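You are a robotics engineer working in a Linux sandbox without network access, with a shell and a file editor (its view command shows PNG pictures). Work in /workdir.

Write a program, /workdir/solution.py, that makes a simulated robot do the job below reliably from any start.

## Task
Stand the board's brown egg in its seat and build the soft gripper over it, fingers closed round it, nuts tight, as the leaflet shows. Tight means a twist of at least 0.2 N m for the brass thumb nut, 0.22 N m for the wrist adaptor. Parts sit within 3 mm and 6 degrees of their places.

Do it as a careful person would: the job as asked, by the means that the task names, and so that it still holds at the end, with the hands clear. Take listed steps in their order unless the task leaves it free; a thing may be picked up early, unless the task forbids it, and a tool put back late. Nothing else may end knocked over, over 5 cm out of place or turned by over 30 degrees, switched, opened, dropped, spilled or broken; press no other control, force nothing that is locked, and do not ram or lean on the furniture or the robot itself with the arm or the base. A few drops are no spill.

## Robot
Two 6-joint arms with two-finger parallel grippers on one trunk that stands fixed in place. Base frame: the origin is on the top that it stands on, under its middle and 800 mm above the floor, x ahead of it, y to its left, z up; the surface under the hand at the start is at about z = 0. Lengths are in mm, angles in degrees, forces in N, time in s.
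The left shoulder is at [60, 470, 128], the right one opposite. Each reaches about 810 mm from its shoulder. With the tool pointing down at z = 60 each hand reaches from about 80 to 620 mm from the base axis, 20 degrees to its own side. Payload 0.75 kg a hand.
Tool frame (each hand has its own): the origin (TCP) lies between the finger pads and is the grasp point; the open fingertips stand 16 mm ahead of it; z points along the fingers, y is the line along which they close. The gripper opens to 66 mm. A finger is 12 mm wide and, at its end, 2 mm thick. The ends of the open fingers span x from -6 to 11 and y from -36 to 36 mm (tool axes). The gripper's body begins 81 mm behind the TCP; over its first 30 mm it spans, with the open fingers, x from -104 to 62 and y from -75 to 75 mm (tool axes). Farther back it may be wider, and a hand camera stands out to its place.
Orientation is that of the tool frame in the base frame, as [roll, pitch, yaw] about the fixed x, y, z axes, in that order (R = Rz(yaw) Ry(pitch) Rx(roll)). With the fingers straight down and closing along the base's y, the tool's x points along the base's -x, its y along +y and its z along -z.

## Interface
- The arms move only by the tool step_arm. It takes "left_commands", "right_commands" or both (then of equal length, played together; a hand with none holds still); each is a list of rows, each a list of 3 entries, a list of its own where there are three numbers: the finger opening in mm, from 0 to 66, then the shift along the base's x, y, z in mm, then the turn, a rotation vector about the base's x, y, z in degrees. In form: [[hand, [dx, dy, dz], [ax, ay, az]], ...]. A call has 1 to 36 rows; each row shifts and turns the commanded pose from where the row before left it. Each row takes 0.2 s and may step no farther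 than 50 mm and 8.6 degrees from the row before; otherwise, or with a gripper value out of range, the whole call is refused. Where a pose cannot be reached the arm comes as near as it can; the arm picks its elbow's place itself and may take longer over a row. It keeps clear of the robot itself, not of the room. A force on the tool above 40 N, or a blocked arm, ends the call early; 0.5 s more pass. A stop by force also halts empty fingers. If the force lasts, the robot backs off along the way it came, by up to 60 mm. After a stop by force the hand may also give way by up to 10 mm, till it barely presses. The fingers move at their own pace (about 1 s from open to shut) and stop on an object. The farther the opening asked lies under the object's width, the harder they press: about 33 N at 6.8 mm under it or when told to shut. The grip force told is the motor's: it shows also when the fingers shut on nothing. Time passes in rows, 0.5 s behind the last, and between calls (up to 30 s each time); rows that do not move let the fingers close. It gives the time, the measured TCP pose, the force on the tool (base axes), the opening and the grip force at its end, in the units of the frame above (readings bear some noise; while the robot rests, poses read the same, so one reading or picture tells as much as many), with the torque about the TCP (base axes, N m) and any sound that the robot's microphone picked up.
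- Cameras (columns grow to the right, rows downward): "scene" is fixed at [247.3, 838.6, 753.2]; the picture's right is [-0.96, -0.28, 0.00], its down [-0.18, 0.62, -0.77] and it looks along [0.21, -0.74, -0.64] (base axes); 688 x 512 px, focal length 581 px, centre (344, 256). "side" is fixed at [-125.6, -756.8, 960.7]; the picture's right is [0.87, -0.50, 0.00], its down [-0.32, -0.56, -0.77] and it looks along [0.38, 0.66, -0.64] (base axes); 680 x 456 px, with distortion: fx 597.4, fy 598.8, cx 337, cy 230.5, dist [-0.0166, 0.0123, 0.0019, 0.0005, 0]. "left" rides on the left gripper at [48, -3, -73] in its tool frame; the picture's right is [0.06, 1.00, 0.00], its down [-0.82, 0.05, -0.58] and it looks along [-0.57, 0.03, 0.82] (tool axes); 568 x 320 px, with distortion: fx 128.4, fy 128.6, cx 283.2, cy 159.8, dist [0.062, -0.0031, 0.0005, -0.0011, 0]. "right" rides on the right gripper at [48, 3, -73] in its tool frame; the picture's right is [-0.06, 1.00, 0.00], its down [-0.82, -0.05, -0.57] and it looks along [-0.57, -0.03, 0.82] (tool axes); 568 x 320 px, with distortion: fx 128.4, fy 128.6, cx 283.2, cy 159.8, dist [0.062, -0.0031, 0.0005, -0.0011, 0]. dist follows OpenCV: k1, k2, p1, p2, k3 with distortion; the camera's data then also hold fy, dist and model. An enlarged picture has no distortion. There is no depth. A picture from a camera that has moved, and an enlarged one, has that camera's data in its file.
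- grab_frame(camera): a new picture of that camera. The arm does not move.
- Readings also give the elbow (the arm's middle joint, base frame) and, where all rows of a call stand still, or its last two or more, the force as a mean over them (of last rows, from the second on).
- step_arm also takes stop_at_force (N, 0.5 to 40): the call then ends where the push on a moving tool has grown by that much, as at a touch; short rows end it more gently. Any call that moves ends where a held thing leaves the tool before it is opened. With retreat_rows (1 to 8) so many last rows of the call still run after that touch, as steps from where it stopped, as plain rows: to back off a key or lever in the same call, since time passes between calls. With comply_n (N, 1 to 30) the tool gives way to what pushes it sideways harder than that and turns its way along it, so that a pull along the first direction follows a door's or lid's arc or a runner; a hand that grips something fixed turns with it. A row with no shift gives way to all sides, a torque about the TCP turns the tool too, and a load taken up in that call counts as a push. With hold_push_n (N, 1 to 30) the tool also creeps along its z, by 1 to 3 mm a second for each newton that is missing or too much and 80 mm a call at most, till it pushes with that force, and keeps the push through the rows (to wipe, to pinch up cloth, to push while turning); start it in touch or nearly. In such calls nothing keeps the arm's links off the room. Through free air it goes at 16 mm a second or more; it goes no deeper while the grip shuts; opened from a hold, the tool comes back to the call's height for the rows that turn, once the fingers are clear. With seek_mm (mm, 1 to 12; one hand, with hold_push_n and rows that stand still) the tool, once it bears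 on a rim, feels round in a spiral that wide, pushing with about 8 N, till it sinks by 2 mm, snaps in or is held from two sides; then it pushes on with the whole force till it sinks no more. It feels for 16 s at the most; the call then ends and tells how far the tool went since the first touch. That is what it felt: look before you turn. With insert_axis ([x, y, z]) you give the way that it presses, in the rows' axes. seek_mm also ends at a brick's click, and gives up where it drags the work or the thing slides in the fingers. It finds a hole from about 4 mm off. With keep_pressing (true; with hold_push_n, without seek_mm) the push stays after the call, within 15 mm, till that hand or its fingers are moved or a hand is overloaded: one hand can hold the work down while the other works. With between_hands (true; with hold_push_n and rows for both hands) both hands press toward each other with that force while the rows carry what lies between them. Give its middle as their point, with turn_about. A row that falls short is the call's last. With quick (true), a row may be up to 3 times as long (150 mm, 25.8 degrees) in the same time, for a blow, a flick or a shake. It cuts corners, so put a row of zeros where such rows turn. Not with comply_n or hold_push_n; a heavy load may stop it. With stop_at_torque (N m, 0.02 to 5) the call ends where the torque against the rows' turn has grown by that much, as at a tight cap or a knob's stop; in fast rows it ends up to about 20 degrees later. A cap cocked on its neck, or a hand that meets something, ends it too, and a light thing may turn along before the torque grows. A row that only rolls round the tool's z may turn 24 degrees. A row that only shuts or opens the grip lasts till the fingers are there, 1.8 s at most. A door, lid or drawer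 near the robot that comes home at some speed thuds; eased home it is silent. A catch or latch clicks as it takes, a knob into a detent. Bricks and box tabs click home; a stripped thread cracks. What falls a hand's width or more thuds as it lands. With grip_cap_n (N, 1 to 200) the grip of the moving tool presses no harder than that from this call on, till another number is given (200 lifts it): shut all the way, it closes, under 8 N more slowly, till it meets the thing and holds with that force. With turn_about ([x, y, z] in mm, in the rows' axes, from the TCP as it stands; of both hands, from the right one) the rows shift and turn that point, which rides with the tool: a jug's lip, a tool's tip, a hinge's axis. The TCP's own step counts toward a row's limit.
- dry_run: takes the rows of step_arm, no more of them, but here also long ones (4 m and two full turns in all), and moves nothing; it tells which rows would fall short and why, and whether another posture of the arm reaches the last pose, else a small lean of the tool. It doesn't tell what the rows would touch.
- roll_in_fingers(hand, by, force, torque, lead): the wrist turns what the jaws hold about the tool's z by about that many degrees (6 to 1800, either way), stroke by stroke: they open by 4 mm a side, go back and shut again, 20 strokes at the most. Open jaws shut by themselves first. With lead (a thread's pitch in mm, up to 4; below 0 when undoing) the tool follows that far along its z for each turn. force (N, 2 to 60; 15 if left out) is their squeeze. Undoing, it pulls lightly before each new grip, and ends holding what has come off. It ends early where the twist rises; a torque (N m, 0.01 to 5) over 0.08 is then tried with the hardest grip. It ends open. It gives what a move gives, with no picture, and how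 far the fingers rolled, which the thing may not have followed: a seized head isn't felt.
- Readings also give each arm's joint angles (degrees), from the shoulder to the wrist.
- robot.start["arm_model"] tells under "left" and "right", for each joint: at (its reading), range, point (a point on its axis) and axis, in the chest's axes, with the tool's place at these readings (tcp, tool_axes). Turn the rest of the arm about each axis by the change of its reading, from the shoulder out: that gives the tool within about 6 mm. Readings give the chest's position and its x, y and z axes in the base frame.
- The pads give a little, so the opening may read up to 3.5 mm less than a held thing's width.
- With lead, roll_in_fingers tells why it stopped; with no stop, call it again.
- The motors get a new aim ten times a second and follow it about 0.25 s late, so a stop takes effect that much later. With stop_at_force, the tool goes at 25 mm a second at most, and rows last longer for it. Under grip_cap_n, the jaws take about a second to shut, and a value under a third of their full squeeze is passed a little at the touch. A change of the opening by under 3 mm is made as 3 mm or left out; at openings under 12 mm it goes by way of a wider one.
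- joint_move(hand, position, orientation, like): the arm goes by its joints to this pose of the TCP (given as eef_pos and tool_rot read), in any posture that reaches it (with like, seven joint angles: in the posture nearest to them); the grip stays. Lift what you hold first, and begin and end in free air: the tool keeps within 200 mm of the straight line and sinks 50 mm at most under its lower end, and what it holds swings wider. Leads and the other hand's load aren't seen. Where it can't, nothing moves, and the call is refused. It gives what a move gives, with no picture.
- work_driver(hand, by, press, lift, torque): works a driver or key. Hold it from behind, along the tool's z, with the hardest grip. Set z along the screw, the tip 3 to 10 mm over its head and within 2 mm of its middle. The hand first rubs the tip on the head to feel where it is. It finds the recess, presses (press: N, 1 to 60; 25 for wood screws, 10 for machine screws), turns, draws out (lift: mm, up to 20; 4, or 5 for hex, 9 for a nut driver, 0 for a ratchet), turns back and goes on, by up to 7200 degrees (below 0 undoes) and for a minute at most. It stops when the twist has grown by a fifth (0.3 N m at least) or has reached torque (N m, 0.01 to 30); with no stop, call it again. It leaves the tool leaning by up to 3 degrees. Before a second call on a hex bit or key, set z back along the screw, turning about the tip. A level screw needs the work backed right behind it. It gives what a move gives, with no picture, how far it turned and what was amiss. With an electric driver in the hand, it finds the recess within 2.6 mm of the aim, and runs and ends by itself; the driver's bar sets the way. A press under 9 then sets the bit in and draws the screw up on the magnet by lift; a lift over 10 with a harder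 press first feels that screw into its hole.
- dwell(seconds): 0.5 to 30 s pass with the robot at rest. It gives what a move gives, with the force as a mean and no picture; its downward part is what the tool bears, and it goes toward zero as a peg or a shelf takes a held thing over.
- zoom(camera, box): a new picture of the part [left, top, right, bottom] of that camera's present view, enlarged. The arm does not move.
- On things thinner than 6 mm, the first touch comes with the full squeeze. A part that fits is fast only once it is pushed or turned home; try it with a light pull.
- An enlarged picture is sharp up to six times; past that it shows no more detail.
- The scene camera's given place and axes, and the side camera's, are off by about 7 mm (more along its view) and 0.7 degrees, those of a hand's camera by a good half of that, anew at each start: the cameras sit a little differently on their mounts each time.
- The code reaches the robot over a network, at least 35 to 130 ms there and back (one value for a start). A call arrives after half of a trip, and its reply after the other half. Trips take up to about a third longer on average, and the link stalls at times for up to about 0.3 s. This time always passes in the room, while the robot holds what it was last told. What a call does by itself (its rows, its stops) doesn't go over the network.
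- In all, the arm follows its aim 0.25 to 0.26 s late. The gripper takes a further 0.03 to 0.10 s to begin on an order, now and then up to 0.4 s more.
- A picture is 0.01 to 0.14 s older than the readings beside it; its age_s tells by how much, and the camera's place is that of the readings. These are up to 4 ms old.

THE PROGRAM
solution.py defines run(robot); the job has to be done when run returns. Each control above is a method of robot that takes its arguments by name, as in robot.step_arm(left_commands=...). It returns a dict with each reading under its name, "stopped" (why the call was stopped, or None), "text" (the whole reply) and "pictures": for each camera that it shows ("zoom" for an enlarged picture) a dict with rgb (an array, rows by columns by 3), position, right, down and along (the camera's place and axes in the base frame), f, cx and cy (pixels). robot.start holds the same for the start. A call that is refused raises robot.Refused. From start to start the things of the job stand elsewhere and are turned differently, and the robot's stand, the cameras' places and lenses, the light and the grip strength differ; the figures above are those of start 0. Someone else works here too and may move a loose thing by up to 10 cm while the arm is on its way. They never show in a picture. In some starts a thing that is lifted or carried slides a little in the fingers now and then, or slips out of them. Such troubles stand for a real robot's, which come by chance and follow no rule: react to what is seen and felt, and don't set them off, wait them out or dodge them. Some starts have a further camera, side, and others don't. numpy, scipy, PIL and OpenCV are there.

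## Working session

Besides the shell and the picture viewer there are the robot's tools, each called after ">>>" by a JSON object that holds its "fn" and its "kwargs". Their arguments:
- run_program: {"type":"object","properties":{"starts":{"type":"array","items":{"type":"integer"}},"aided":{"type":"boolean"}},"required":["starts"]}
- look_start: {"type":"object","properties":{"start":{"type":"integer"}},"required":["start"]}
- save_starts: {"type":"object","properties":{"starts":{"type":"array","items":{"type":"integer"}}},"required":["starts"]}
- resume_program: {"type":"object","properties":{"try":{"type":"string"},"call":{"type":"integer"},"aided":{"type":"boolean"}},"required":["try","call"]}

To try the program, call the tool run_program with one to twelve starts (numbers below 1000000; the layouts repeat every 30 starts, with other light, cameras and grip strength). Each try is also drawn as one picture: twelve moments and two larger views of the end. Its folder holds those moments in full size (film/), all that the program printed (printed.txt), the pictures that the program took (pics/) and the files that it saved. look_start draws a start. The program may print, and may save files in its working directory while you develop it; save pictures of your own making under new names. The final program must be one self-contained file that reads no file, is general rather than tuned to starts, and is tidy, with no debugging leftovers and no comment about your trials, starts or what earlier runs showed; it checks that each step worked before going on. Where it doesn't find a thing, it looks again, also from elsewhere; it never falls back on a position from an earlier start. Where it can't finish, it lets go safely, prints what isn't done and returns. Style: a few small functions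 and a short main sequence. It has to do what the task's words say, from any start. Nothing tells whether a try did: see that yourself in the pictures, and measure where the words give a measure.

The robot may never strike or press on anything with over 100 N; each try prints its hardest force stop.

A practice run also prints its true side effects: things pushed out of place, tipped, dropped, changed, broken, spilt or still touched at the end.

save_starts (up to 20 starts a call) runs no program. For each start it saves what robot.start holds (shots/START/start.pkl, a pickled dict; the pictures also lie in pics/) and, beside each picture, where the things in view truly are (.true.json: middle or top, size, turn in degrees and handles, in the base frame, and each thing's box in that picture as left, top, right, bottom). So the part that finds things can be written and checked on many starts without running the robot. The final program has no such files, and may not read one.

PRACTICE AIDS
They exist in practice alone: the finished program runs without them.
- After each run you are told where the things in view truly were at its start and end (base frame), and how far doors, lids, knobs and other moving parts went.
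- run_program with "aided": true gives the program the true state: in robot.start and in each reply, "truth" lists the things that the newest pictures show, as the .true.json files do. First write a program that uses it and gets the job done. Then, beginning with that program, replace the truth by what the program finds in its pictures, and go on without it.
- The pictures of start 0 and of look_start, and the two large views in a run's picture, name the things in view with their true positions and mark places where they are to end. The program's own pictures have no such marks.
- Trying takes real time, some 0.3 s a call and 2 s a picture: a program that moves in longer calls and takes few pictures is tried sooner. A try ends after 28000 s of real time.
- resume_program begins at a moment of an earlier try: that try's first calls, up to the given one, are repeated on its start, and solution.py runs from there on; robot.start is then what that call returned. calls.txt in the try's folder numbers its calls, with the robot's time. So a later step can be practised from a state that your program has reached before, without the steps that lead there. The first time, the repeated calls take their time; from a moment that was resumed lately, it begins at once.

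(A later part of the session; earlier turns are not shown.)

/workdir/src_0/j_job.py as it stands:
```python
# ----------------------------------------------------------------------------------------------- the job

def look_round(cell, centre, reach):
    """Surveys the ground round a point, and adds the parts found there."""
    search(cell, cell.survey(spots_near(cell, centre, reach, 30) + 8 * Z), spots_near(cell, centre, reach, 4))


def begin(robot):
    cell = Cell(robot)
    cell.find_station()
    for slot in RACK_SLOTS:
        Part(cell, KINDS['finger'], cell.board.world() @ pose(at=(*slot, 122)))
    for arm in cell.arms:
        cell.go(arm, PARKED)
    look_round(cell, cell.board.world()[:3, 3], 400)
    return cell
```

```bash
cd /workdir; cat src/i_handling.py src/j_job.py
```

```text
# ---------------------------------------------------------------------------------------------- handling

RACK_WAY = pose(at=np.array([(-46, 0, 3), (0, 0, 3), (0, 0, 0)]))
STEP = 7.5
BACKS = np.array([0, 8, 20, 35, 50, 75, 100, 130])


class Site(namedtuple('Site', 'base way')):
    """A place for a part, as the last of a way of poses in the frame of a thing."""

    def world(self):
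        return self.base.world() @ self.way

    def axis(self):
        """The direction of the way's last stretch."""
        return unit(np.diff(self.world()[-2:, :3, 3], axis=0)[0])

    def tolerance(self):
        return np.r_[.4 + .8 * abs(self.axis() @ self.world()[-1, :3, :3]), 1.5, 1.5, 2]

    def matching(self, part):
        """The same site, turned as nearly like the part as its symmetry allows."""
        offsets = twist(inv(self.world()[-1] @ part.kind.symmetry) @ part.world())
        return Site(self.base, self.way @ part.kind.symmetry[norm(offsets[:, 3:], axis=1).argmin()])

    def gap(self, part):
        return move(self.matching(part).world()[-1], part.shape.middle) - part.centre()

    def shortfall(self, part):
        return self.gap(part) @ self.axis()

    def misfit(self, part):
        """How far a part is from this place, in mm and in degrees."""
        offset = inv(self.matching(part).world()[-1]) @ part.world()
        return norm(self.gap(part)), angle(offset[:3, 2], Z) if part.kind.round else norm(twist(offset)[3:])

    def holds(self, part):
        """Whether a part has gone so far in that it stays."""
        aside = norm(np.cross(self.gap(part), self.axis()))
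        return -9 < self.shortfall(part) < part.kind.caught and aside < 4 and self.misfit(part)[1] < 20


def backed(tools, distance):
    """Tool poses drawn back between the fingers' own line and straight up."""
    y, z = tools[..., :3, 1], tools[..., :3, 2]
    return frame(np.eye(3), np.multiply.outer(distance, unit(Z - y * y[..., 2:] - z))) @ tools


def standoffs(arm, tools, clearance, least):
    """From how far back the tool poses are best approached, and at what cost."""
    backs, costs, tight = np.zeros(len(tools)), np.full(len(tools), np.inf), np.zeros(len(tools))
    left = np.arange(len(tools))
    for back in BACKS:
        q = arm.joints(backed(tools[left], back))
        left, q = left[leeway(q) > 1], q[leeway(q) > 1]
        room = clearance(q)
        tight[left] = np.maximum(tight[left], (2 + .1 * back) / (abs(room) + .5) + 8 / (leeway(q) + 2))
        free = (room > 15) & (back >= least)
        backs[left[free]], costs[left[free]] = back, tight[left[free]] + back / 100
        left = left[~free & (room > .3 + .03 * back)]
    return backs, costs


def reach(cell, arm, part, T, grips, opening, slack=0):
    """Standoffs and costs of these grips on the part if it lay at T, for each of its like turns."""
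    tools = combine(T @ part.kind.symmetry, grips)
    found, usable = np.full((2, len(tools)), np.inf), tools[:, 2, 2] < .3
    clearance = cell.clearance(arm, opening, [part], [(part.shape, T)], laden=False)
    found[:, usable] = standoffs(arm, tools[usable], lambda q: clearance(q) + slack, 50)
    return found.reshape(2, -1, len(grips))


def way_costs(cell, arm, part, way, grips, opening, slack=0):
    """The same costs for a part that is led along a way of poses, and taken or let go at the last."""
    costs = reach(cell, arm, part, way[-1], grips, opening, slack)[1]
    clearance = cell.clearance(arm, part.kind.width, [part], laden=False)
    for T in way[:-1]:
        tools = combine(T @ part.kind.symmetry, grips)[np.isfinite(costs).ravel()]
        costs[np.isfinite(costs)] += .5 * standoffs(arm, tools, lambda q: clearance(q) + slack, 0)[1]
    return costs


def rack_sites(cell, part):
    """The free slots of the rack, for a finger that faces either way."""
    others = [inv(cell.board.world()) @ other.world() for other in cell.parts if other is not part]
    return [Site(cell.board, RACK_WAY @ pose((0, 0, yaw), (x - yaw / 25, y, 122)))
            for x, y in RACK_SLOTS if all(norm(T[:3, 3] - (x, y, 122)) > 25 for T in others) for yaw in (0, 180)]


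def board_sites(cell, part, turns):
    """Sites on free stretches of the board, for a part in any of these turns."""
    spots = move(cell.board.world(), grid(rect(-95, 130, -270, 280), 15, 9))
    others = np.vstack([move(t.world(), t.shape.points) for t in cell.things() if t is not part])
    room = norm(spots[:, None, :2] - others[others[:, 2] > BOARD_TOP + 3, :2], axis=2).min(1) - part.kind.size
    room[cell.hidden(spots, spots.mean(0) + 9000 * Z, [part])] = -1
    turns = turns @ pose(at=-part.shape.middle)
    turns = along(Z, BOARD_TOP - move(turns, part.kind.shape.points)[..., 2].min(1)) @ turns
    worth, places = np.minimum(room, 60) - .03 * norm(spots - part.centre(), axis=1) - 99 * (room < 8), []
    while len(places) < len(turns) or len(places) < 5 * len(turns) and worth.max() > -30:
        best = spots[worth.argmax()]
        places += list(pose(at=best * (1, 1, 0)) @ turns)
        worth[norm(spots - best, axis=1) < 110] = -999
    return [Site(cell.board, inv(cell.board.world()) @ along(Z, [12, 0]) @ T) for T in places]


def resting_sites(cell, part):
    """Sites where a part would lie still, to be taken up anew."""
    if part.kind.shape is FINGER:
        return rack_sites(cell, part)
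    lying = about(Z, np.arange(0, 360, 45)) @ about(Y, 90)
    return board_sites(cell, part, np.r_[pose()[None], lying] if part.kind.round else about(Z, np.arange(0, 120, 20)))


def way_in(cell, part, site):
    """The poses that lead to where a part is: along its slot or pin if it is in one, in its own frame."""
    for other in [site] + rack_sites(cell, part) * (part.kind.shape is FINGER):
        way = other.world()[:, :3, 3]
        if norm(other.gap(part)) < min(norm(way[0] - way[-1]) + 15, 30):
            return inv(part.world()) @ pose(at=way - way[-1]) @ part.world()
    return pose()[None]


def plan(cell, part, site, detour):
    """The cost, the arm and grip to take a part with, and the site to take it to next."""
    kind = part.kind
    sites = [Site(part, way_in(cell, part, site)), site] + (resting_sites(cell, part) if detour else [])
    costs = np.array([[way_costs(cell, arm, part, other.world(), kind.grips, kind.ajar if other is site else kind.gape)
                       for arm in cell.arms] for other in sites])
    ends, own = costs.min(2), kind.costs + 2 * kind.grips[:, 2, 2] + 5 + 2 * cell.whim(2, len(kind.grips))
    hops = (ends[:, None] + ends + own).reshape(len(sites), len(sites), -1)
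    total, after = dijkstra(hops.min(2), indices=1, return_predecessors=True)
    after = max(after[0], 1)
    side, k = divmod(hops[0, after].argmin(), len(kind.grips))
    return total[0], cell.arms[side], kind.symmetry[costs[0, side, :, k].argmin()] @ kind.grips[k], sites[after]


def easiest(cell, parts, site):
    """The part that is easiest to bring to a site, with its plan."""
    for detour in (False, True):
        best = min([(*plan(cell, part, site, detour), part) for part in parts], key=lambda option: option[0])
        if best[0] < (np.inf if detour else 16):
            return best[1:]
    raise Setback(f'no hand gets at the {parts[0].kind.name}')


def approach(cell, part, arm, grip, fast=False):
    """Brings the open fingers round a part, at this pose of the tool in the part's frame. A loose part must show."""
    back = reach(cell, arm, part, part.world(), grip[None], part.kind.gape)[0, 0, 0] or 50
    arm.opening = part.kind.gape
    cell.go(arm, arm.joints(backed(part.world() @ grip, back)))
    stops = [back] + [stop for stop in (45, 18) if stop < back - 15] + [0]
    for stop, after in zip(stops, stops[1:]):
        view = cell.look(arm, part.centre(), part.kind.size + 14)
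        if cell.observe(part, view, .53, NUDGED) is False and not fast:
            raise Setback(f'the {part.kind.name} is not where it was')
        arm.glide(inv(grip), *backed(part.world() @ grip, [stop, after]) @ inv(grip))
    return back


def pinch(part, arm, grip):
    arm.settle(inv(grip), part.world(), np.array([1, 1, 1, 2, 2, 2]), 5)
    arm.set_jaws(0, part.kind.squeeze)
    arm.girth = part.kind.girth(grip)
    if not arm.gripping() or arm.width > arm.girth + 2:
        raise Setback(f'the fingers missed the {part.kind.name}')


def pick(cell, part, arm, grip):
    """Takes hold of a part. Tells how far to draw back with it."""
    part.sure = False
    back = approach(cell, part, arm, grip)
    pinch(part, arm, grip)
    cell.belief.adopt(part, arm)
    part.local[1, 3] -= move(part.local, move(grip, PINCH))[1]
    arm.load, part.sure = cell.belief.reset(part, part.drift(1)), True
    return back


def draw_out(cell, arm, site, back=40):
    """Takes the held part out of where it lies."""
    part = arm.load
    way = part.world() @ way_in(cell, part, site)[::-1]
    for start, goal in zip(way, way[1:]):
        arm.glide(part.local, start, goal, 8)
    arm.glide(pose(), arm.world(), backed(arm.world(), back), 20)
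    check_load(cell, arm)


def check_load(cell, arm, view=None):
    """Sees how the held part lies in the fingers. Soft parts are squashed between them."""
    part, kind = arm.load, arm.load.kind
    if kind.soft:
        share = (arm.width + .3 + min(kind.squeeze / 33, 1)) / arm.girth
        part.shape = Squashed(kind.shape, part.local[1, :3], np.clip(share, .7, 1))
    view = view or cell.snap(arm.camera, part.centre(), kind.size + 10)
    if not arm.gripping() or cell.observe(part, view, .5, (.2, 2, 5)) is False and part.sure:
        part.sure = False
        raise Setback(f'the {kind.name} has slipped')


def bring(cell, arm, site):
    """Carries the held part to the last stretch of a site's way. Gives the site, turned to suit the hand."""
    part, grip = arm.load, inv(arm.load.local)
    costs = way_costs(cell, arm, part, site.world(), grip[None], part.kind.ajar, slack=3)
    if np.isinf(costs.min()):
        raise Setback(f'the {part.kind.name} lies wrongly in the fingers')
    site = Site(site.base, site.way @ part.kind.symmetry[costs.argmin()])
    tool = site.world()[0] @ grip
    back = standoffs(arm, tool[None], cell.clearance(arm), 20 * (len(site.way) < 3))[0][0]
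    back = back or 60 * (len(site.way) < 3)
    cell.go(arm, arm.joints(backed(tool, back)))
    for k in range(2):
        cell.bearings(cell.snap(arm.camera))
        watch(cell, arm, site)
        way = site.world() @ inv(part.local)
        way = np.r_[backed(way[0], [back, 15, 0] if len(way) < 3 else [back, 0]), way[1:-1]] @ part.local
        arm.glide(part.local, *way[k:k + 2])
    return site


def watch(cell, arm, site, camera=None):
    """Looks at the held part and at the place that it is to go to. Tells whether that place was seen."""
    part = arm.load
    ends = np.array([part.centre(), move(site.world()[-1], part.shape.middle)])
    view = cell.snap(camera or arm.camera, ends.mean(0), norm(ends[0] - ends[1]) / 2 + part.kind.size + 8)
    if camera is None:
        check_load(cell, arm, view)
        return cell.review(view, site.base)
    return cell.review(view, site.base) and cell.observe(part, view, .62)


def let_go(cell, arm, part):
    """Opens the fingers, and draws them back without brushing the part."""
    tool = arm.world()
    roomy = cell.clearance(arm, part.kind.gape, [part])(arm.q) > 2
    arm.set_jaws(part.kind.gape if roomy else part.kind.ajar)
    arm.glide(pose(), tool, backed(tool, 6), 3.5)
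    back = standoffs(arm, tool[None], cell.clearance(arm, without=[part]), 50)[0][0] or 60
    arm.glide(pose(), *backed(tool, [6, back]), 15)


def release(cell, arm, parent):
    """Leaves the held part on a thing."""
    part, arm.load = arm.load, None
    part.shape, part.sure = part.kind.shape, False
    cell.belief.adopt(part, parent)
    cell.belief.jolt(part, 2)
    let_go(cell, arm, part)


def put_down(cell, arm, site):
    """Leaves the held part at a resting site."""
    part, site = arm.load, bring(cell, arm, site)
    goal = site.world()[-1]
    arm.glide(part.local, part.world(), pose(at=2 * Z) @ goal, 6)
    arm.settle(part.local, goal, np.array([1, 1, .7, 2, 2, 2]), 3)
    release(cell, arm, site.base)
    part.sure = len(site.way) == len(RACK_WAY)


def fetch(cell, part, site):
    """Brings a part to a site, with as many changes of grip as that needs. Gives the arm, and the site as turned."""
    if site.holds(part):
        arm, grip, *_ = easiest(cell, [part], site.matching(part))
        pick(cell, part, arm, grip)
        return arm, site.matching(part)
    for _ in range(4):
        arm, grip, stop, _ = easiest(cell, [part], site)
        draw_out(cell, arm, site, pick(cell, part, arm, grip))
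        if stop is site:
            return arm, bring(cell, arm, site)
        put_down(cell, arm, stop)
        if not part.sure:
            confirm(cell, part)
    raise Setback(f'the {part.kind.name} does not come into a useful grip')


def unload(cell, arm, site):
    """Empties a hand after a setback. The part stays in its site if it is in, or else is put down."""
    part = arm.load
    arm.set_jaws(0)
    if not arm.gripping():
        arm.load = None
        return strike_off(cell, part)
    if site.holds(part):
        return release(cell, arm, site.base)
    draw_out(cell, arm, site)
    as_held = board_sites(cell, part, about(Z, np.arange(0, 360, 45)) @ frame(part.world()[:3, :3], 0 * Z))
    for sites in (resting_sites(cell, part) * part.sure, as_held):
        costs = [way_costs(cell, arm, part, other.world(), inv(part.local)[None], part.kind.gape).min() + cell.whim()
                 for other in sites]
        if np.isfinite(costs).any():
            return put_down(cell, arm, sites[np.argmin(costs)])
    raise Setback(f'there is no room for the {part.kind.name}')


# ---------------------------------------------------------------------------------------------- fitting

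def align(cell, arm, site, helpers=()):
    """Looks and corrects till the held part stands exactly before the last stretch of its way."""
    for k in range(3):
        if not watch(cell, arm, site):
            cell.bearings(cell.snap(arm.camera))
        for camera in helpers:
            watch(cell, arm, site, camera)
        if k and abs(arm.error(arm.load.local, site.world()[-2]) / site.tolerance()).max() < 1.3:
            return
        arm.settle(arm.load.local, site.world()[-2], site.tolerance())


def enter(arm, site, depth=5.5):
    """Feeds the held part forward, keeping it on its line. Tells whether it got that deep."""
    start, axis, aim = site.world()[-2], site.axis(), 0
    for _ in range(12):
        sunk = (arm.load.world() - start)[:3, 3] @ axis
        if sunk > depth:
            return True
        aim = min(max(aim, sunk) + 1.5, sunk + np.clip((4 - arm.bearing(axis)) / 2, -1, 3.5))
        arm.correct(arm.load.local, pose(at=aim * axis) @ start, site.tolerance())
    return False


def insert(cell, arm, site, forces=(3,)):
    """Pushes the held part home along its way, feeling for the opening if it bears on a rim."""
    part = arm.load
    for _ in range(3):
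        if not site.holds(part):
            align(cell, arm, site)
            if not enter(arm, site):
                arm.feel(site.axis(), 3, 3)
        for force in forces:
            arm.press(site.axis(), force + 2 * min(cell.mishaps, 3))
        arm.steer(arm.q[None])
        cell.belief.jolt(site.base)
        watch(cell, arm, site)
        if site.holds(part):
            return
        arm.glide(part.local, part.world(), site.world()[-2], 5)
    raise Setback(f'the {part.kind.name} does not go home')


def nestle(cell, arm, site):
    """Stands the egg in its seat."""
    align(cell, arm, site)
    for share in (.4, .7, 1):
        arm.correct(arm.load.local, site.world()[0] @ along(Z, -10 * share), site.tolerance())
    arm.press(-Z, 2)


def slide(cell, arm, site):
    """Slides a finger into its slot. The stand gives way to a push, so only the pictures tell how it goes."""
    part = arm.load
    for height in (0, .8, -.8, 1.5, -1.5):
        if not site.holds(part):
            mouth = Site(site.base, site.way @ along(Z, height))
            align(cell, arm, mouth, cell.fixed)
            enter(arm, mouth, 7)
        left, stalls = site.shortfall(part), 0
        while stalls < 2:
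            for stride in np.linspace(0, min(left + 1, 8), 3)[1:]:
                arm.steer(arm.line(site.world()[-1] @ along(X, left - stride) @ inv(part.local))[2::2])
            cell.belief.jolt(site.base, 3)
            for camera in cell.fixed + [None]:
                watch(cell, arm, site, camera)
            before, left = left, site.shortfall(part)
            if left < 1:
                return
            stalls += before - left < stride / 3
        if left < 2.5:
            return
        arm.glide(part.local, part.world(), site.world()[-2], 5)
        cell.belief.jolt(site.base, 3)
    raise Setback('the finger does not go into its slot')


def best_stroke(cell, arm, part):
    """The best clockwise stroke of a hand round a threaded part: its worth, and the grips along it."""
    clearance, options = cell.clearance(arm, part.kind.gape, [part]), []
    for lean in (0, -10, 10, -17, 17, -24, 24, -32, 32, -40, 40):
        grip = pose((0, 180 - lean, 0), part.kind.waist * Z) @ pose(at=(not lean) * 2 * X - PINCH)
        grips = about(Z, -np.arange(0, 720, STEP)) @ grip
        q = arm.joints(part.world() @ grips)
        good = (leeway(q) > 3) & (clearance(q) > 3) & (abs(q - np.roll(q, 1, 0)).max(1) < 25)
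        run = 0
        for k in range(len(q)):
            run = min(run + 1, 41) * good[k]
            options.append(((run - 1) / (1 + (lean / 17) ** 2), grips[k + 1 - run:k + 1]))
    return max(options, key=lambda option: option[0])


def wind(arm, held, axis, degrees, **options):
    """Turns a frame held by the hand clockwise about the z of another, and leads it onto that axis."""
    start = inv(axis) @ arm.world() @ held
    shares = np.linspace(0, 1, round(degrees / STEP) + 1)[1:]
    off = np.r_[start[:2, 3], .3 + degrees / 330, twist(swing(Z, start[:3, 2]))[3:]]
    path = axis @ untwist(-np.outer(shares, off)) @ pivot(start[:3, 3], about(Z, -degrees * shares)) @ start
    return arm.steer(arm.joints(path @ inv(held)), **options)


def tighten(arm, axis, torque):
    """Turns on in small steps till the twist is high enough. Tells whether it got so."""
    for k in range(8):
        arm.send(arm.joints(axis @ about(Z, [-2]) @ inv(axis) @ arm.world()))
        if arm.torque[2] > torque or k > 1 and arm.torque[2] < .15:
            break
    return arm.torque[2] > torque


def screw(cell, part):
    """Runs a threaded part down to its place and tightens it."""
    cell.belief.reset(part, spread(.3, .3, 1.5, 1, 1, 0))
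    (_, grips), arm = max([(best_stroke(cell, arm, part), arm) for arm in cell.arms], key=lambda o: o[0][0])
    stroke, home = STEP * (len(grips) - 1), inv(cell.board.world()) @ part.world()
    k = standoffs(arm, part.world() @ grips, cell.clearance(arm, part.kind.gape), 50)[1].argmin()
    approach(cell, part, arm, grips[k], fast=True)
    for _ in range(int(4500 / stroke)):
        arm.opening = part.kind.gape
        arm.steer(arm.joints(part.world() @ grips[:k + 1:2][::-1]), wait=1, rest=1, quick=True)
        view = cell.snap(arm.camera, part.centre(), 50)
        cell.review(view)
        cell.observe(part, view, .55)
        pinch(part, arm, grips[0])
        axis = part.world()
        held, k = inv(arm.world()) @ axis, len(grips) - 1
        axis[:2, 3] += np.clip((cell.board.world() @ home - axis)[:2, 3] / 3, -1, 1)
        for share in np.array_split(range(k), k // 13 + 1):
            if wind(arm, held, axis, STEP * len(share), stop_at_torque=.12) and tighten(arm, axis, .33):
                return let_go(cell, arm, part)
        part.local = part.local @ along(Z, -1.1 * stroke / 360)
        cell.belief.loosen(part, spread(.1, .1, .4, .2, .2, 0))
        cell.belief.jolt(part.parent, .6)
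    raise Setback(f'the {part.kind.name} does not get tight')


# ----------------------------------------------------------------------------------------------- the job

TRIES = 8


def look_round(cell, centre, reach):
    """Surveys the ground round a point, and adds the parts found there."""
    search(cell, cell.survey(spots_near(cell, centre, reach, 30) + 8 * Z), spots_near(cell, centre, reach, 4))


def begin(cell):
    cell.find_station()
    for slot in RACK_SLOTS:
        Part(cell, KINDS['finger'], cell.board.world() @ pose(at=(*slot, 122))).sure = True
    for arm in cell.arms:
        cell.go(arm, PARKED)
    look_round(cell, cell.board.world()[:3, 3], 400)
    cell.begun = True


def loose_parts(cell, kind):
    """The parts of a kind that are still to be fitted. If none is known, they are looked for."""
    for centre, reach in [(place, 130) for other, place in cell.refuted if other is kind][-1:] + [
            (cell.board.world()[:3, 3], 520), (None, None)]:
        parts = [part for part in cell.parts if part.kind is kind and not part.placed]
        if kind.shape is EGG:
            parts = [egg for egg in parts if norm(egg.local[:2, 3] - SPARE_EGG) > 35]
        if parts:
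            return parts
        if reach:
            look_round(cell, centre, reach)
    raise Setback(f'no {kind.name} is to be seen')


def choose(cell, kind, site):
    """The part to fit next: one that has got to the site already, or else the easiest."""
    parts = loose_parts(cell, kind)
    parts = [part for part in parts if norm(site.gap(part)) < 30] or parts
    part = easiest(cell, parts, site)[-1] if len(parts) > 1 else parts[0]
    if not part.sure:
        confirm(cell, part)
    return part


def assume_in(cell, part, site):
    """Takes a part to be on the line of its site, as far in as it was felt to go."""
    T = pose(at=-max(site.shortfall(part), 0) * site.axis()) @ site.world()[-1]
    part.parent, part.local, part.sure = site.base, inv(site.base.world()) @ T, False
    cell.belief.reset(part, part.kind.doubt(1.5, 2.5))


def inspect(cell, part, site):
    """Makes sure, from several sides if need be, that a part sits in its place."""
    arm, views, seen = max(cell.arms, key=lambda arm: effort(arm.q, PARKED)), [], []
    for _ in range(4):
        centre, radius = part.centre(), part.kind.size + 25
        views.append(cell.examine(centre, radius, views, [part]) if views else cell.look(arm, centre, radius))
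        cell.review(views[-1], site.base)
        if cell.observe(part, views[-1], .57, NUDGED):
            seen.append(views[-1])
            allowed = (1.2, 3) if len(views) < 2 else (2, 4.5) if cell.mishaps < 2 else (2.7, 5.5)
            if np.less(site.misfit(part), allowed).all() and endwise(part, seen) > 5:
                return
    raise Setback(f'the {part.kind.name} does not sit right')


def recover(cell, site):
    """Leaves both hands empty and clear after a setback, and finds board and stand again."""
    cell.regain()
    for arm in cell.arms:
        if arm.load is not None:
            unload(cell, arm, site)
        elif cell.clearance(arm)(arm.q) < 10:
            arm.set_jaws(max(arm.width + 8, arm.opening))
            arm.glide(pose(), arm.world(), backed(arm.world(), 45), 10)


def fit(cell, name, base, way, skill, finish=None, **options):
    """Fits one part and checks it. A threaded part is set on by the skill, and then finished."""
    site = Site(base, way)
    for cell.mishaps in range(TRIES):
        try:
            if cell.mishaps:
                recover(cell, site)
            part = choose(cell, KINDS[name], site)
            if not (finish and site.holds(part)):
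                arm, turned_site = fetch(cell, part, site)
                skill(cell, arm, turned_site, **options)
                release(cell, arm, base)
            assume_in(cell, part, site)
            if finish:
                finish(cell, part)
            inspect(cell, part, site)
            part.placed = True
            return part
        except Setback as trouble:
            print(f'Once more: {trouble}.')
    recover(cell, site)
    raise Setback(f'the {name} is not fitted')


def build(cell):
    stand = cell.stand
    fit(cell, 'seat', stand, along(Z, [25, 12]), insert)
    fit(cell, 'egg', stand, along(Z, [38, 31.7]), nestle)
    palm = fit(cell, 'palm', stand, along(Z, [177, 152]), insert)
    for post in POSTS:
        fit(cell, 'nut', stand, pose(at=(*post, 0)) @ along(Z, [177, 160]), insert, screw, forces=[2])
    slot = pose(at=np.array([(90, 0, 8.7), (69, 0, 8.7), (40, 0, 8.7)]))
    fingers = [fit(cell, 'finger', palm, about(Z, bearing) @ slot, slide) for bearing in (180, 60, -60)]
    for finger in fingers:
        fit(cell, 'ring', finger, along(Z, [38, 16]), insert, forces=[7, 15])
    fit(cell, 'manifold', palm, about(Z, 60) @ along(Z, [61, 32.5]), insert, forces=[4, 12])
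    adaptor = fit(cell, 'adaptor', palm, along(Z, [61, 44.5]), insert, screw, forces=[2])
    fit(cell, 'coupling', adaptor, along(Z, [48, 33]), insert, forces=[7, 16])


def run(robot):
    cell = Cell(robot)
    try:
        begin(cell)
        build(cell)
    except Setback as trouble:
        print(f'Not finished: {trouble}, and the leaflet\'s later steps are not done.')
    for arm in cell.arms:
        cell.go(arm, PARKED)
```

```bash
cd /workdir; cat src/d_belief.py src/f_space.py src/g_cell.py
```

```text
# ------------------------------------------------------------------------------------------------ belief

class Thing:
    """Something rigid, placed in the frame of its parent, or in the base frame."""

    def __init__(self, shape, local, parent=None, sway=np.zeros(6)):
        self.shape, self.local, self.parent, self.sway, self.span = shape, local, parent, sway, slice(0)

    def drift(self, scale):
        """The doubt that a push of this size adds."""
        return spread(np.minimum(np.multiply(scale, self.sway), (60, 60, 1, 1, 1, 15)))

    def world(self):
        return self.local if self.parent is None else self.parent.world() @ self.local

    def slope(self):
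        return np.eye(6)

    def nudge(self, step):
        self.local = self.local @ untwist(step)


class Belief:
    """A Kalman filter over the errors of all things, arms and cameras."""

    def __init__(self):
        self.nodes, self.cov = [], np.zeros((0, 0))

    def reset(self, node, doubt):
        """Takes a node in, or forgets what was learnt about its errors."""
        if node not in self.nodes:
            self.nodes.append(node)
            node.span = slice(len(self.cov), len(self.cov) + len(doubt))
            self.cov = np.pad(self.cov, (0, len(doubt)))
        self.cov[node.span] = self.cov[:, node.span] = 0
        return self.loosen(node, doubt)

    def loosen(self, node, doubt):
        self.cov[node.span, node.span] += doubt
        return node

    def jolt(self, thing, scale=1):
        """Allows for a thing, and for all that it stands on, having been pushed."""
        while isinstance(thing, Thing):
            thing = self.loosen(thing, thing.drift(scale)).parent

    def slope(self, thing, other):
        """How the pose of a thing, seen from another, depends on all the errors."""
        slope, back = np.zeros((6, len(self.cov))), inv(thing.world())
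        for node, sign in ((thing, 1), (other, -1)):
            while node is not None:
                slope[:, node.span] += sign * adjoint(back @ node.world()) @ node.slope()
                node = node.parent
        return slope

    def doubt(self, thing, other):
        slope = self.slope(thing, other)
        return slope @ self.cov @ slope.T

    def learn(self, thing, camera, fit):
        """Takes in a fit that started from the present belief. No fit counts as exact."""
        slope, doubt = self.slope(thing, camera), self.doubt(thing, camera)
        floor = np.linalg.inv(np.eye(6) + fit.info @ loose(thing.shape.middle, .1, 12 / thing.shape.radius))
        pull = floor @ (fit.info @ fit.step + np.linalg.solve(doubt + 1e-8 * np.eye(6), fit.step))
        gain = self.cov @ slope.T @ np.linalg.inv(np.eye(6) + floor @ fit.info @ doubt)
        self.cov = self.cov - gain @ floor @ fit.info @ slope @ self.cov
        self.cov = (self.cov + self.cov.T) / 2
        for node in self.nodes:
            node.nudge(gain[node.span] @ pull)

    def adopt(self, thing, parent):
        """From now on the thing moves with this parent."""
        slope = self.slope(thing, parent)
        rows = slope @ self.cov
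        self.cov[thing.span], self.cov[:, thing.span] = rows, rows.T
        self.cov[thing.span, thing.span] = rows @ slope.T
        thing.local, thing.parent = inv(np.eye(4) if parent is None else parent.world()) @ thing.world(), parent


def loose(where, shift, turn):
    """The covariance of a pose that may shift, and may turn about a point or in a frame."""
    carry = adjoint(where if np.ndim(where) == 2 else pose(at=where))
    return carry @ spread(np.broadcast_to(shift, 3), np.broadcast_to(turn, 3)) @ carry.T


# ------------------------------------------------------------------------------------------- free space

FAR = 25.0
SURROUNDINGS = Shape().block(rect(-900, 900, -1200, 1200), -200, -23)
SURROUNDINGS = SURROUNDINGS.block(rect(-250, 300, 420, 1000), -30, 70).block(rect(420, 800, -500, 700), -30, 300)
SURROUNDINGS = SURROUNDINGS.block(rect(-150, 300, -900, -420), -30, 30).done()
CEILING = Shape().block(rect(-320, 320, -420, 420), -30, 48).done()
TRUNK = Shape(9).rod(60, 0, 70, 'black').rod(35, 70, 700, 'black')
TRUNK = TRUNK.rod(110, 0, 90, 'black', (60, 470)).rod(110, 0, 90, 'black', (60, -470)).done()


class Obstacles:
    """The convex solids of some placed shapes."""

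    def __init__(self, bodies):
        self.solids = []
        for shape, T in bodies:
            for corners, faces in zip(shape.corners, shape.faces):
                corners = move(T, corners)
                self.solids.append((corners.min(0) - FAR, corners.max(0) + FAR, (faces @ inv(T)).astype('f')))

    def clearance(self, centres, radii):
        """The least gap of each set of spheres, up to FAR."""
        order = np.argsort((centres[..., 2] - radii).ravel())
        points, radii = centres.reshape(-1, 3)[order].astype('f'), np.resize(radii, order.shape)[order].astype('f')
        (x, y, z), gaps = points.T.copy(), np.full(len(points), FAR)
        bottoms = z - radii
        for low, high, planes in self.solids:
            k = np.searchsorted(bottoms, high[2])
            near = np.flatnonzero((abs(x[:k] - (low[0] + high[0]) / 2) < (high[0] - low[0]) / 2 + radii[:k])
                                  & (abs(y[:k] - (low[1] + high[1]) / 2) < (high[1] - low[1]) / 2 + radii[:k]))
            if len(near):
                depth = (planes[:, :3] @ points[near].T + planes[:, 3:]).max(0)
                gaps[near] = np.minimum(gaps[near], depth - radii[near])
        gaps[order] = gaps.copy()
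        return gaps.reshape(centres.shape[:-1]).min(-1, initial=FAR)


def effort(a, b):
    """About the seconds that an arm needs between two sets of joint angles."""
    return norm((a - b) / (25, 30, 40, 45, 40, 45), axis=-1)


def find_route(arm, goal, clearance, margin=18):
    """Waypoints to the goal that keep clear by the margin, or by what the two ends allow.

    The clearance is twofold: from what is known to be there, and from the layer in which loose things lie.
    """
    ends = np.array([arm.q, goal])
    tools, spare = arm.tool(ends), np.minimum(clearance(ends), margin) - 1.5

    def free(a, b):
        q = np.linspace(a, b, int(effort(a, b) * 16) + 3)
        away = norm(arm.tool(q)[:, None, :3, 3] - tools[:, :3, 3], axis=-1, keepdims=True)
        return (clearance(q) >= np.minimum((spare + away * (.12, .45)).min(1), margin)).all()

    if free(*ends):
        return ends[1:]
    rng = np.random.default_rng(0)
    raised = arm.joints(np.r_[combine(along(Z, [40, 90, 160]), tools), combine(tools, along(Z, [-40, -90]))])
    for count in (60, 240):
        between = ends[0] + rng.uniform(-.1, 1.1, (count, 6)) * (ends[1] - ends[0])
        nodes = np.r_[raised, between + rng.normal((0, -12, -5, 0, 0, 0), (10, 14, 16, 15, 15, 15), (count, 6))]
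        nodes = nodes[leeway(nodes) > 0]
        nodes = np.r_[ends, nodes[clearance(nodes).min(1) > 0]]
        costs, checked = effort(nodes[:, None], nodes) + .3, set()
        while len(checked) < 3 * count:
            total, before = dijkstra(costs, indices=1, return_predecessors=True)
            if np.isinf(total[0]):
                break
            path = [0]
            while path[-1] != 1:
                path.append(before[path[-1]])
            for edge in zip(path, path[1:]):
                if edge not in checked and not free(*nodes[list(edge)]):
                    costs[edge] = costs[edge[::-1]] = np.inf
                checked.add(edge)
            if np.isfinite(costs[path[:-1], path[1:]]).all():
                return nodes[path[1:]]
    raise Setback(f'the {arm.name} arm has no free way')


# -------------------------------------------------------------------------------------------- work cell

BOARD_TOP = 23
PARKED = np.array([-8, -30, 95, 0, 95, 0.])
GAZE = pose((0, -6, 0), (48, 0, -73))
NUDGED, PUSHED, MOVED = (0, 3), (0, 4, 20), (0, 4, 20, 70)


class Camera(Thing):
    """A camera, fixed in the room or riding on an arm."""

    def __init__(self, robot, name, arm=None):
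        self.name, self.first = name, View(robot.start['pictures'][name])
        super().__init__(None, self.first.told if arm is None else inv(arm.reading) @ self.first.told, arm)
        self.mounts, self.colours = [self.local], []

    def board_colour(self):
        return np.median(np.vstack(self.colours or [self.first.rgb[::9, ::9].reshape(-1, 3)]), 0)

    def box(self, centre, radius):
        """The part of the picture that shows a ball, at most six times enlarged."""
        size, middle = self.first.size, move(inv(self.world()), centre)
        pixels = self.first.project(middle + radius * np.r_[np.eye(3), -np.eye(3)])
        half = size / 2 * np.clip((np.ptp(pixels, axis=0) / size).max(), 1 / 6, 1)
        middle = np.clip((pixels.min(0) + pixels.max(0)) / 2, half, size - half)
        return np.r_[middle - half, middle + half].round(1).tolist()


class Cell:
    """The robot with all that it knows of the things about it. It can look and move."""

    def __init__(self, robot):
        self.robot, self.belief, self.parts, self.refuted, self.begun = robot, Belief(), [], [], False
        self.arms = [Arm(robot, name) for name in ('left', 'right')]
        self.fixed = [Camera(robot, name) for name in robot.start['pictures'] if name not in ('left', 'right')]
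        for camera in self.fixed:
            self.belief.reset(camera, spread([8, 8, 12], [.8] * 3))
        for arm in self.arms:
            self.belief.reset(arm, spread([4] * 3, [.4, .4, .1], [.8, .8, .8, 2.5, 2.5, 2.5], PLAY))
            arm.camera = self.belief.reset(Camera(robot, arm.name, arm), spread([3.5] * 3, [.3] * 3))
            arm.jaws = self.belief.reset(Thing(None, np.eye(4), arm), np.zeros((6, 6)))
        self.board = Thing(BOARD, np.eye(4), None, (.3, .3, .1, .01, .01, .06))
        self.stand = Thing(STAND, np.eye(4), self.board, (.5, .5, .03, .03, .03, .4))
        self.station = Thing(STATION, np.eye(4), self.board)
        self.mishaps, self.chance = 0, np.random.default_rng(0)

    def things(self):
        return [self.board, self.stand] + self.parts

    def other(self, arm):
        return self.arms[arm is self.arms[0]]

    def whim(self, *shape):
        """Chance costs that grow with the setbacks, so that a step isn't tried the same way again."""
        return min(self.mishaps, 3) * self.chance.random(shape)

    def stamp(self, view, camera):
        """Gives a view the present beliefs about its camera and about what may block it."""
        view.camera, view.pose = camera, camera.world()
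        view.robot = [(arm.jaws, *body) for arm in self.arms for body in arm.bodies()[:1 if arm is camera.parent else 4]]
        view.on_board = inv(self.board.world()) @ view.pose
        return self.refresh(view)

    def refresh(self, view):
        """Brings an older view up to date with the things known now."""
        view.pose = self.board.world() @ view.on_board
        view.blockers = [(t, t.shape, t.world()) for t in self.things()] + view.robot + [(self, TRUNK, pose())]
        return view

    def snap(self, camera, centre=None, radius=None):
        """A new picture: the whole of it, or a ball enlarged."""
        if centre is None:
            view = View(self.robot.grab_frame(camera=camera.name)['pictures'][camera.name])
        else:
            view = View(self.robot.zoom(camera=camera.name, box=camera.box(centre, radius))['pictures']['zoom'])
        arm = camera.parent
        if arm is not None:
            camera.mounts.append(inv(arm.reading) @ view.told)
            mount = camera.mounts[0] @ untwist(np.median(twist(inv(camera.mounts[0]) @ camera.mounts), 0))
            arm.q = joint_angles(arm.shoulder, arm.side, view.told @ inv(mount))
            kept, play = np.exp(-arm.travel / 25), slice(arm.span.stop - 6, arm.span.stop)
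            arm.errors[12:], arm.travel = arm.errors[12:] * kept, 0
            self.belief.cov[play] *= kept
            self.belief.cov[:, play] *= kept
            self.belief.cov[play, play] += spread(PLAY) * (1 - kept ** 2)
        return self.stamp(view, camera)

    def observe(self, thing, view, least=.5, pushes=(0,)):
        """Looks for a thing where it is believed to be, then as if it had had ever larger pushes, and learns from it.

        Tells whether it was there, or None if the view hardly shows that place.
        """
        camera, before = self.stamp(view, view.camera).camera, self.belief.cov.copy()
        if thing.shape is STATION:
            view.blockers = view.blockers[2:]
        seen = view.marks(thing.shape, thing.world(), thing).weights.sum()
        for k, push in enumerate(push for push in pushes if seen > np.clip(5 * push, 8, 100)):
            self.belief.jolt(thing, push)
            doubt = self.belief.doubt(thing, camera)
            fit = track(thing.shape, thing.world(), doubt, view, thing)
            if fit.score - surprise(fit, doubt) / 300 > least + .03 * k and fit.seen > 8 and surprise(fit, doubt) < 40:
                self.belief.learn(thing, camera, fit)
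                self.stamp(view, camera)
                return True
            self.belief.cov = before.copy()
        return None if seen <= max(8, .4 * view.marks(thing.shape, thing.world(), blocked=False).weights.sum()) else False

    def clearance(self, arm, opening=None, without=(), bodies=(), laden=True):
        """A function that tells the free room of the arm and its load at given joint angles."""
        placed = [(t.shape, t.world()) for t in self.things() if t not in without and t is not arm.load]
        obstacles = Obstacles([*placed, *bodies, (SURROUNDINGS, self.board.world()), (TRUNK, pose())])
        return lambda q: obstacles.clearance(*arm.spheres(q, opening, laden))

    def airspace(self, arm):
        """Like clearance, with the other arm as well, and with the height over the loose things beside it."""
        near, low = self.clearance(arm, bodies=self.other(arm).bodies()), Obstacles([(CEILING, self.board.world())])
        return lambda q: np.stack([near(q), low.clearance(*arm.spheres(q))], -1)

    def go(self, arm, goal, speed=200):
        """Takes the arm round all obstacles to these joint angles, with the other arm out of the way."""
        if goal is not PARKED:
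            self.go(self.other(arm), PARKED)
        for _ in range(3):
            if norm(arm.error(pose(), arm.tool(goal)) / np.repeat((16, 4), 3)) < 1:
                return
            if arm.send(arm.paced(find_route(arm, goal, self.airspace(arm)), speed), rest=1):
                break
        raise Setback(f'the {arm.name} arm did not get through')

    def delay(self, arm, q):
        """About the seconds that it takes to get there."""
        return effort(arm.q, q) + effort(self.other(arm).q, PARKED)

    def viewpoints(self, arm, target, distance, tilts):
        """Free joint angles from which the hand's camera sees a point."""
        looks = combine(spin(Z, np.arange(0, 360, 30)), spin(Y, 180. - np.array(tilts)))
        looks = combine(looks, spin(Z, np.arange(0, 360, 45)))
        q = arm.joints(pose(at=target) @ looks @ along(Z, -distance) @ inv(GAZE))
        q = q[leeway(q) > 2]
        q = q[self.clearance(arm)(q) > 20]
        centres, radii = arm.spheres(q)
        return q[(centres[..., 2] - radii).min(1) > BOARD_TOP + 70]

    def hidden(self, points, eye, without=()):
        """Which of the points the things hide from an eye."""
        return np.any([t.shape.hides(move(inv(t.world()), points), move(inv(t.world()), eye))
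                       for t in self.things() if t not in without], 0)

    def look(self, arm, centre, radius):
        """An enlarged picture from a hand's camera, whose place a whole picture has shown."""
        self.bearings(self.snap(arm.camera))
        return self.snap(arm.camera, centre, radius)

    def examine(self, centre, radius, earlier=(), without=(), arms=None):
        """A close picture of a ball, from another side than the earlier ones."""
        options, probes = [], centre + min(radius / 2, 8) * np.c_[arc(1, step=60), np.full(7, .5)]
        for arm in arms or self.arms:
            for q in self.viewpoints(arm, centre, 175 + radius, (10, 25, 40)):
                eye = (arm.tool(q) @ GAZE)[:3, 3]
                apart = min([50] + [angle(eye - centre, view.pose[:3, 3] - centre) for view in earlier])
                cost = self.delay(arm, q) - apart / 6 - min(leeway(q), 15) / 8 + 2 * self.whim()
                options.append((cost, arm, q, eye))
        options = sorted(options, key=lambda option: option[0])
        if not options:
            raise Setback('no camera gets near enough')
        costs = []
        for cost, _, _, eye in options:
            if cost > min(costs, default=np.inf):
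                break
            costs.append(cost + 25 * self.hidden(probes, eye, without).mean())
        _, arm, q, _ = options[np.argmin(costs)]
        self.go(arm, q)
        return self.look(arm, centre, radius)

    def find_station(self):
        """Finds board and stand in the first pictures, and the cameras' errors with them."""
        xs, ys, yaws = np.arange(200, 520, 6), np.arange(-330, 330, 6), np.arange(-12, 13, 3)
        places = np.stack(np.meshgrid(xs, ys, BOARD_TOP, indexing='ij'), -1)
        edges, votes = STATION.edges[::6], []
        edges = edges[edges[:, 8] >= 0]
        for turn in spin(Z, yaws):
            points, tangents = places + move(turn, edges[:, :3]), move(turn, edges[:, 3:6])
            votes.append(0)
            for view in [camera.first for camera in self.fixed]:
                pixels = view.pixel(points)
                across = (view.pixel(points + tangents) - pixels)[..., ::-1] * (1, -1)
                votes[-1] += cv2.dilate(view.support(pixels, across, 3).mean(-1), np.ones((5, 5)))
        k, i, j = np.unravel_index(np.argmax([cv2.blur(v, (5, 5)) for v in votes]), np.shape(votes))
        self.board.local = pose(yaws[k] * Z, places[i, j, 0])
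        self.belief.reset(self.board, spread(15, 15, .1, .02, .02, 2))
        self.belief.reset(self.stand, spread(1.5, 1.5, .1, .05, .05, .8))
        self.belief.reset(self.station, np.zeros((6, 6)))
        for camera in self.fixed:
            self.observe(self.station, self.stamp(camera.first, camera), .6)
            self.sample_board(camera.first)
        for arm in self.arms:
            self.bearings(self.stamp(arm.camera.first, arm.camera))

    def bearings(self, view):
        """Learns from a whole picture of a hand's camera where that camera is."""
        arm = view.camera.parent
        if arm.load is None:
            arm.jaws.shape = jaws_shape(round(arm.width, 1))
            self.observe(arm.jaws, view, .7)
        self.observe(self.board if self.begun else self.station, view, .64, PUSHED)
        self.review(view)
        self.sample_board(view)

    def review(self, view, also=None, pushes=PUSHED):
        """Learns from a picture where the stand and the large parts on it are. Tells whether any was seen."""
        large = [part for part in self.parts if part.placed and part.shape in (PALM, MANIFOLD)]
        things = dict.fromkeys(large + [self.stand] * self.begun + [also] * (also is not None))
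        return any([self.observe(thing, view, .6, pushes) for thing in things])

    def regain(self):
        """Finds board and stand again from the fixed cameras, wherever they have got to."""
        for camera in self.fixed:
            self.observe(self.board, self.snap(camera), .62, MOVED)
        return any([self.review(self.snap(camera, move(self.stand.world(), 100 * Z), 190), pushes=MOVED)
                    for camera in self.fixed])

    def sample_board(self, view):
        """Notes the board's colour in a picture. All tints are judged by it."""
        spots = move(self.board.world(), grid(rect(-105, 140, -290, 295), 20, 1))
        u, v = view.pixel(spots[view.shows(spots)]).astype(int).T
        if len(u) > 30 and len(view.camera.colours) < 12:
            view.camera.colours.append(view.rgb[v, u])

    def survey(self, spots):
        """Pictures from the hands' cameras that show each spot from two sides, as far as that can be."""
        views, options = [], []
        targets = np.unique((spots / (140, 170, 1000)).round(), axis=0) * (140, 170, 0) + BOARD_TOP * Z
        for arm in self.arms:
            for q in np.vstack([self.viewpoints(arm, target, 380, (10, 30)) for target in targets]):
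                eye = arm.tool(q) @ GAZE
                x, y, z = move(inv(eye), spots).T
                shown = (abs(x) < .3 * z) & (abs(y) < .7 * z) & (z < 480)
                shown[shown] = ~self.hidden(spots[shown], eye[:3, 3], self.parts)
                options.append((arm, q, shown[:, None] * unit(eye[:3, 3] - spots)))
        rays, needs = np.array([option[2] for option in options]), np.ones((len(options), len(spots)))
        while len(views) < 12:
            gains = (needs * rays.any(2)).sum(1)
            best = np.argmax(gains / [6 + self.delay(arm, q) for arm, q, _ in options])
            if gains[best] < .015 * len(spots):
                break
            arm, q, shown = options[best]
            self.go(arm, q)
            views.append(self.look(arm, move(arm.tool(q) @ GAZE, 380 * Z), 150))
            self.observe(self.board if self.begun else self.station, views[-1], .66)
            needs = np.where(shown.any(1), np.where(angle(rays, shown) > 20, needs - .6, needs * .2), needs).clip(0)
        return views
```

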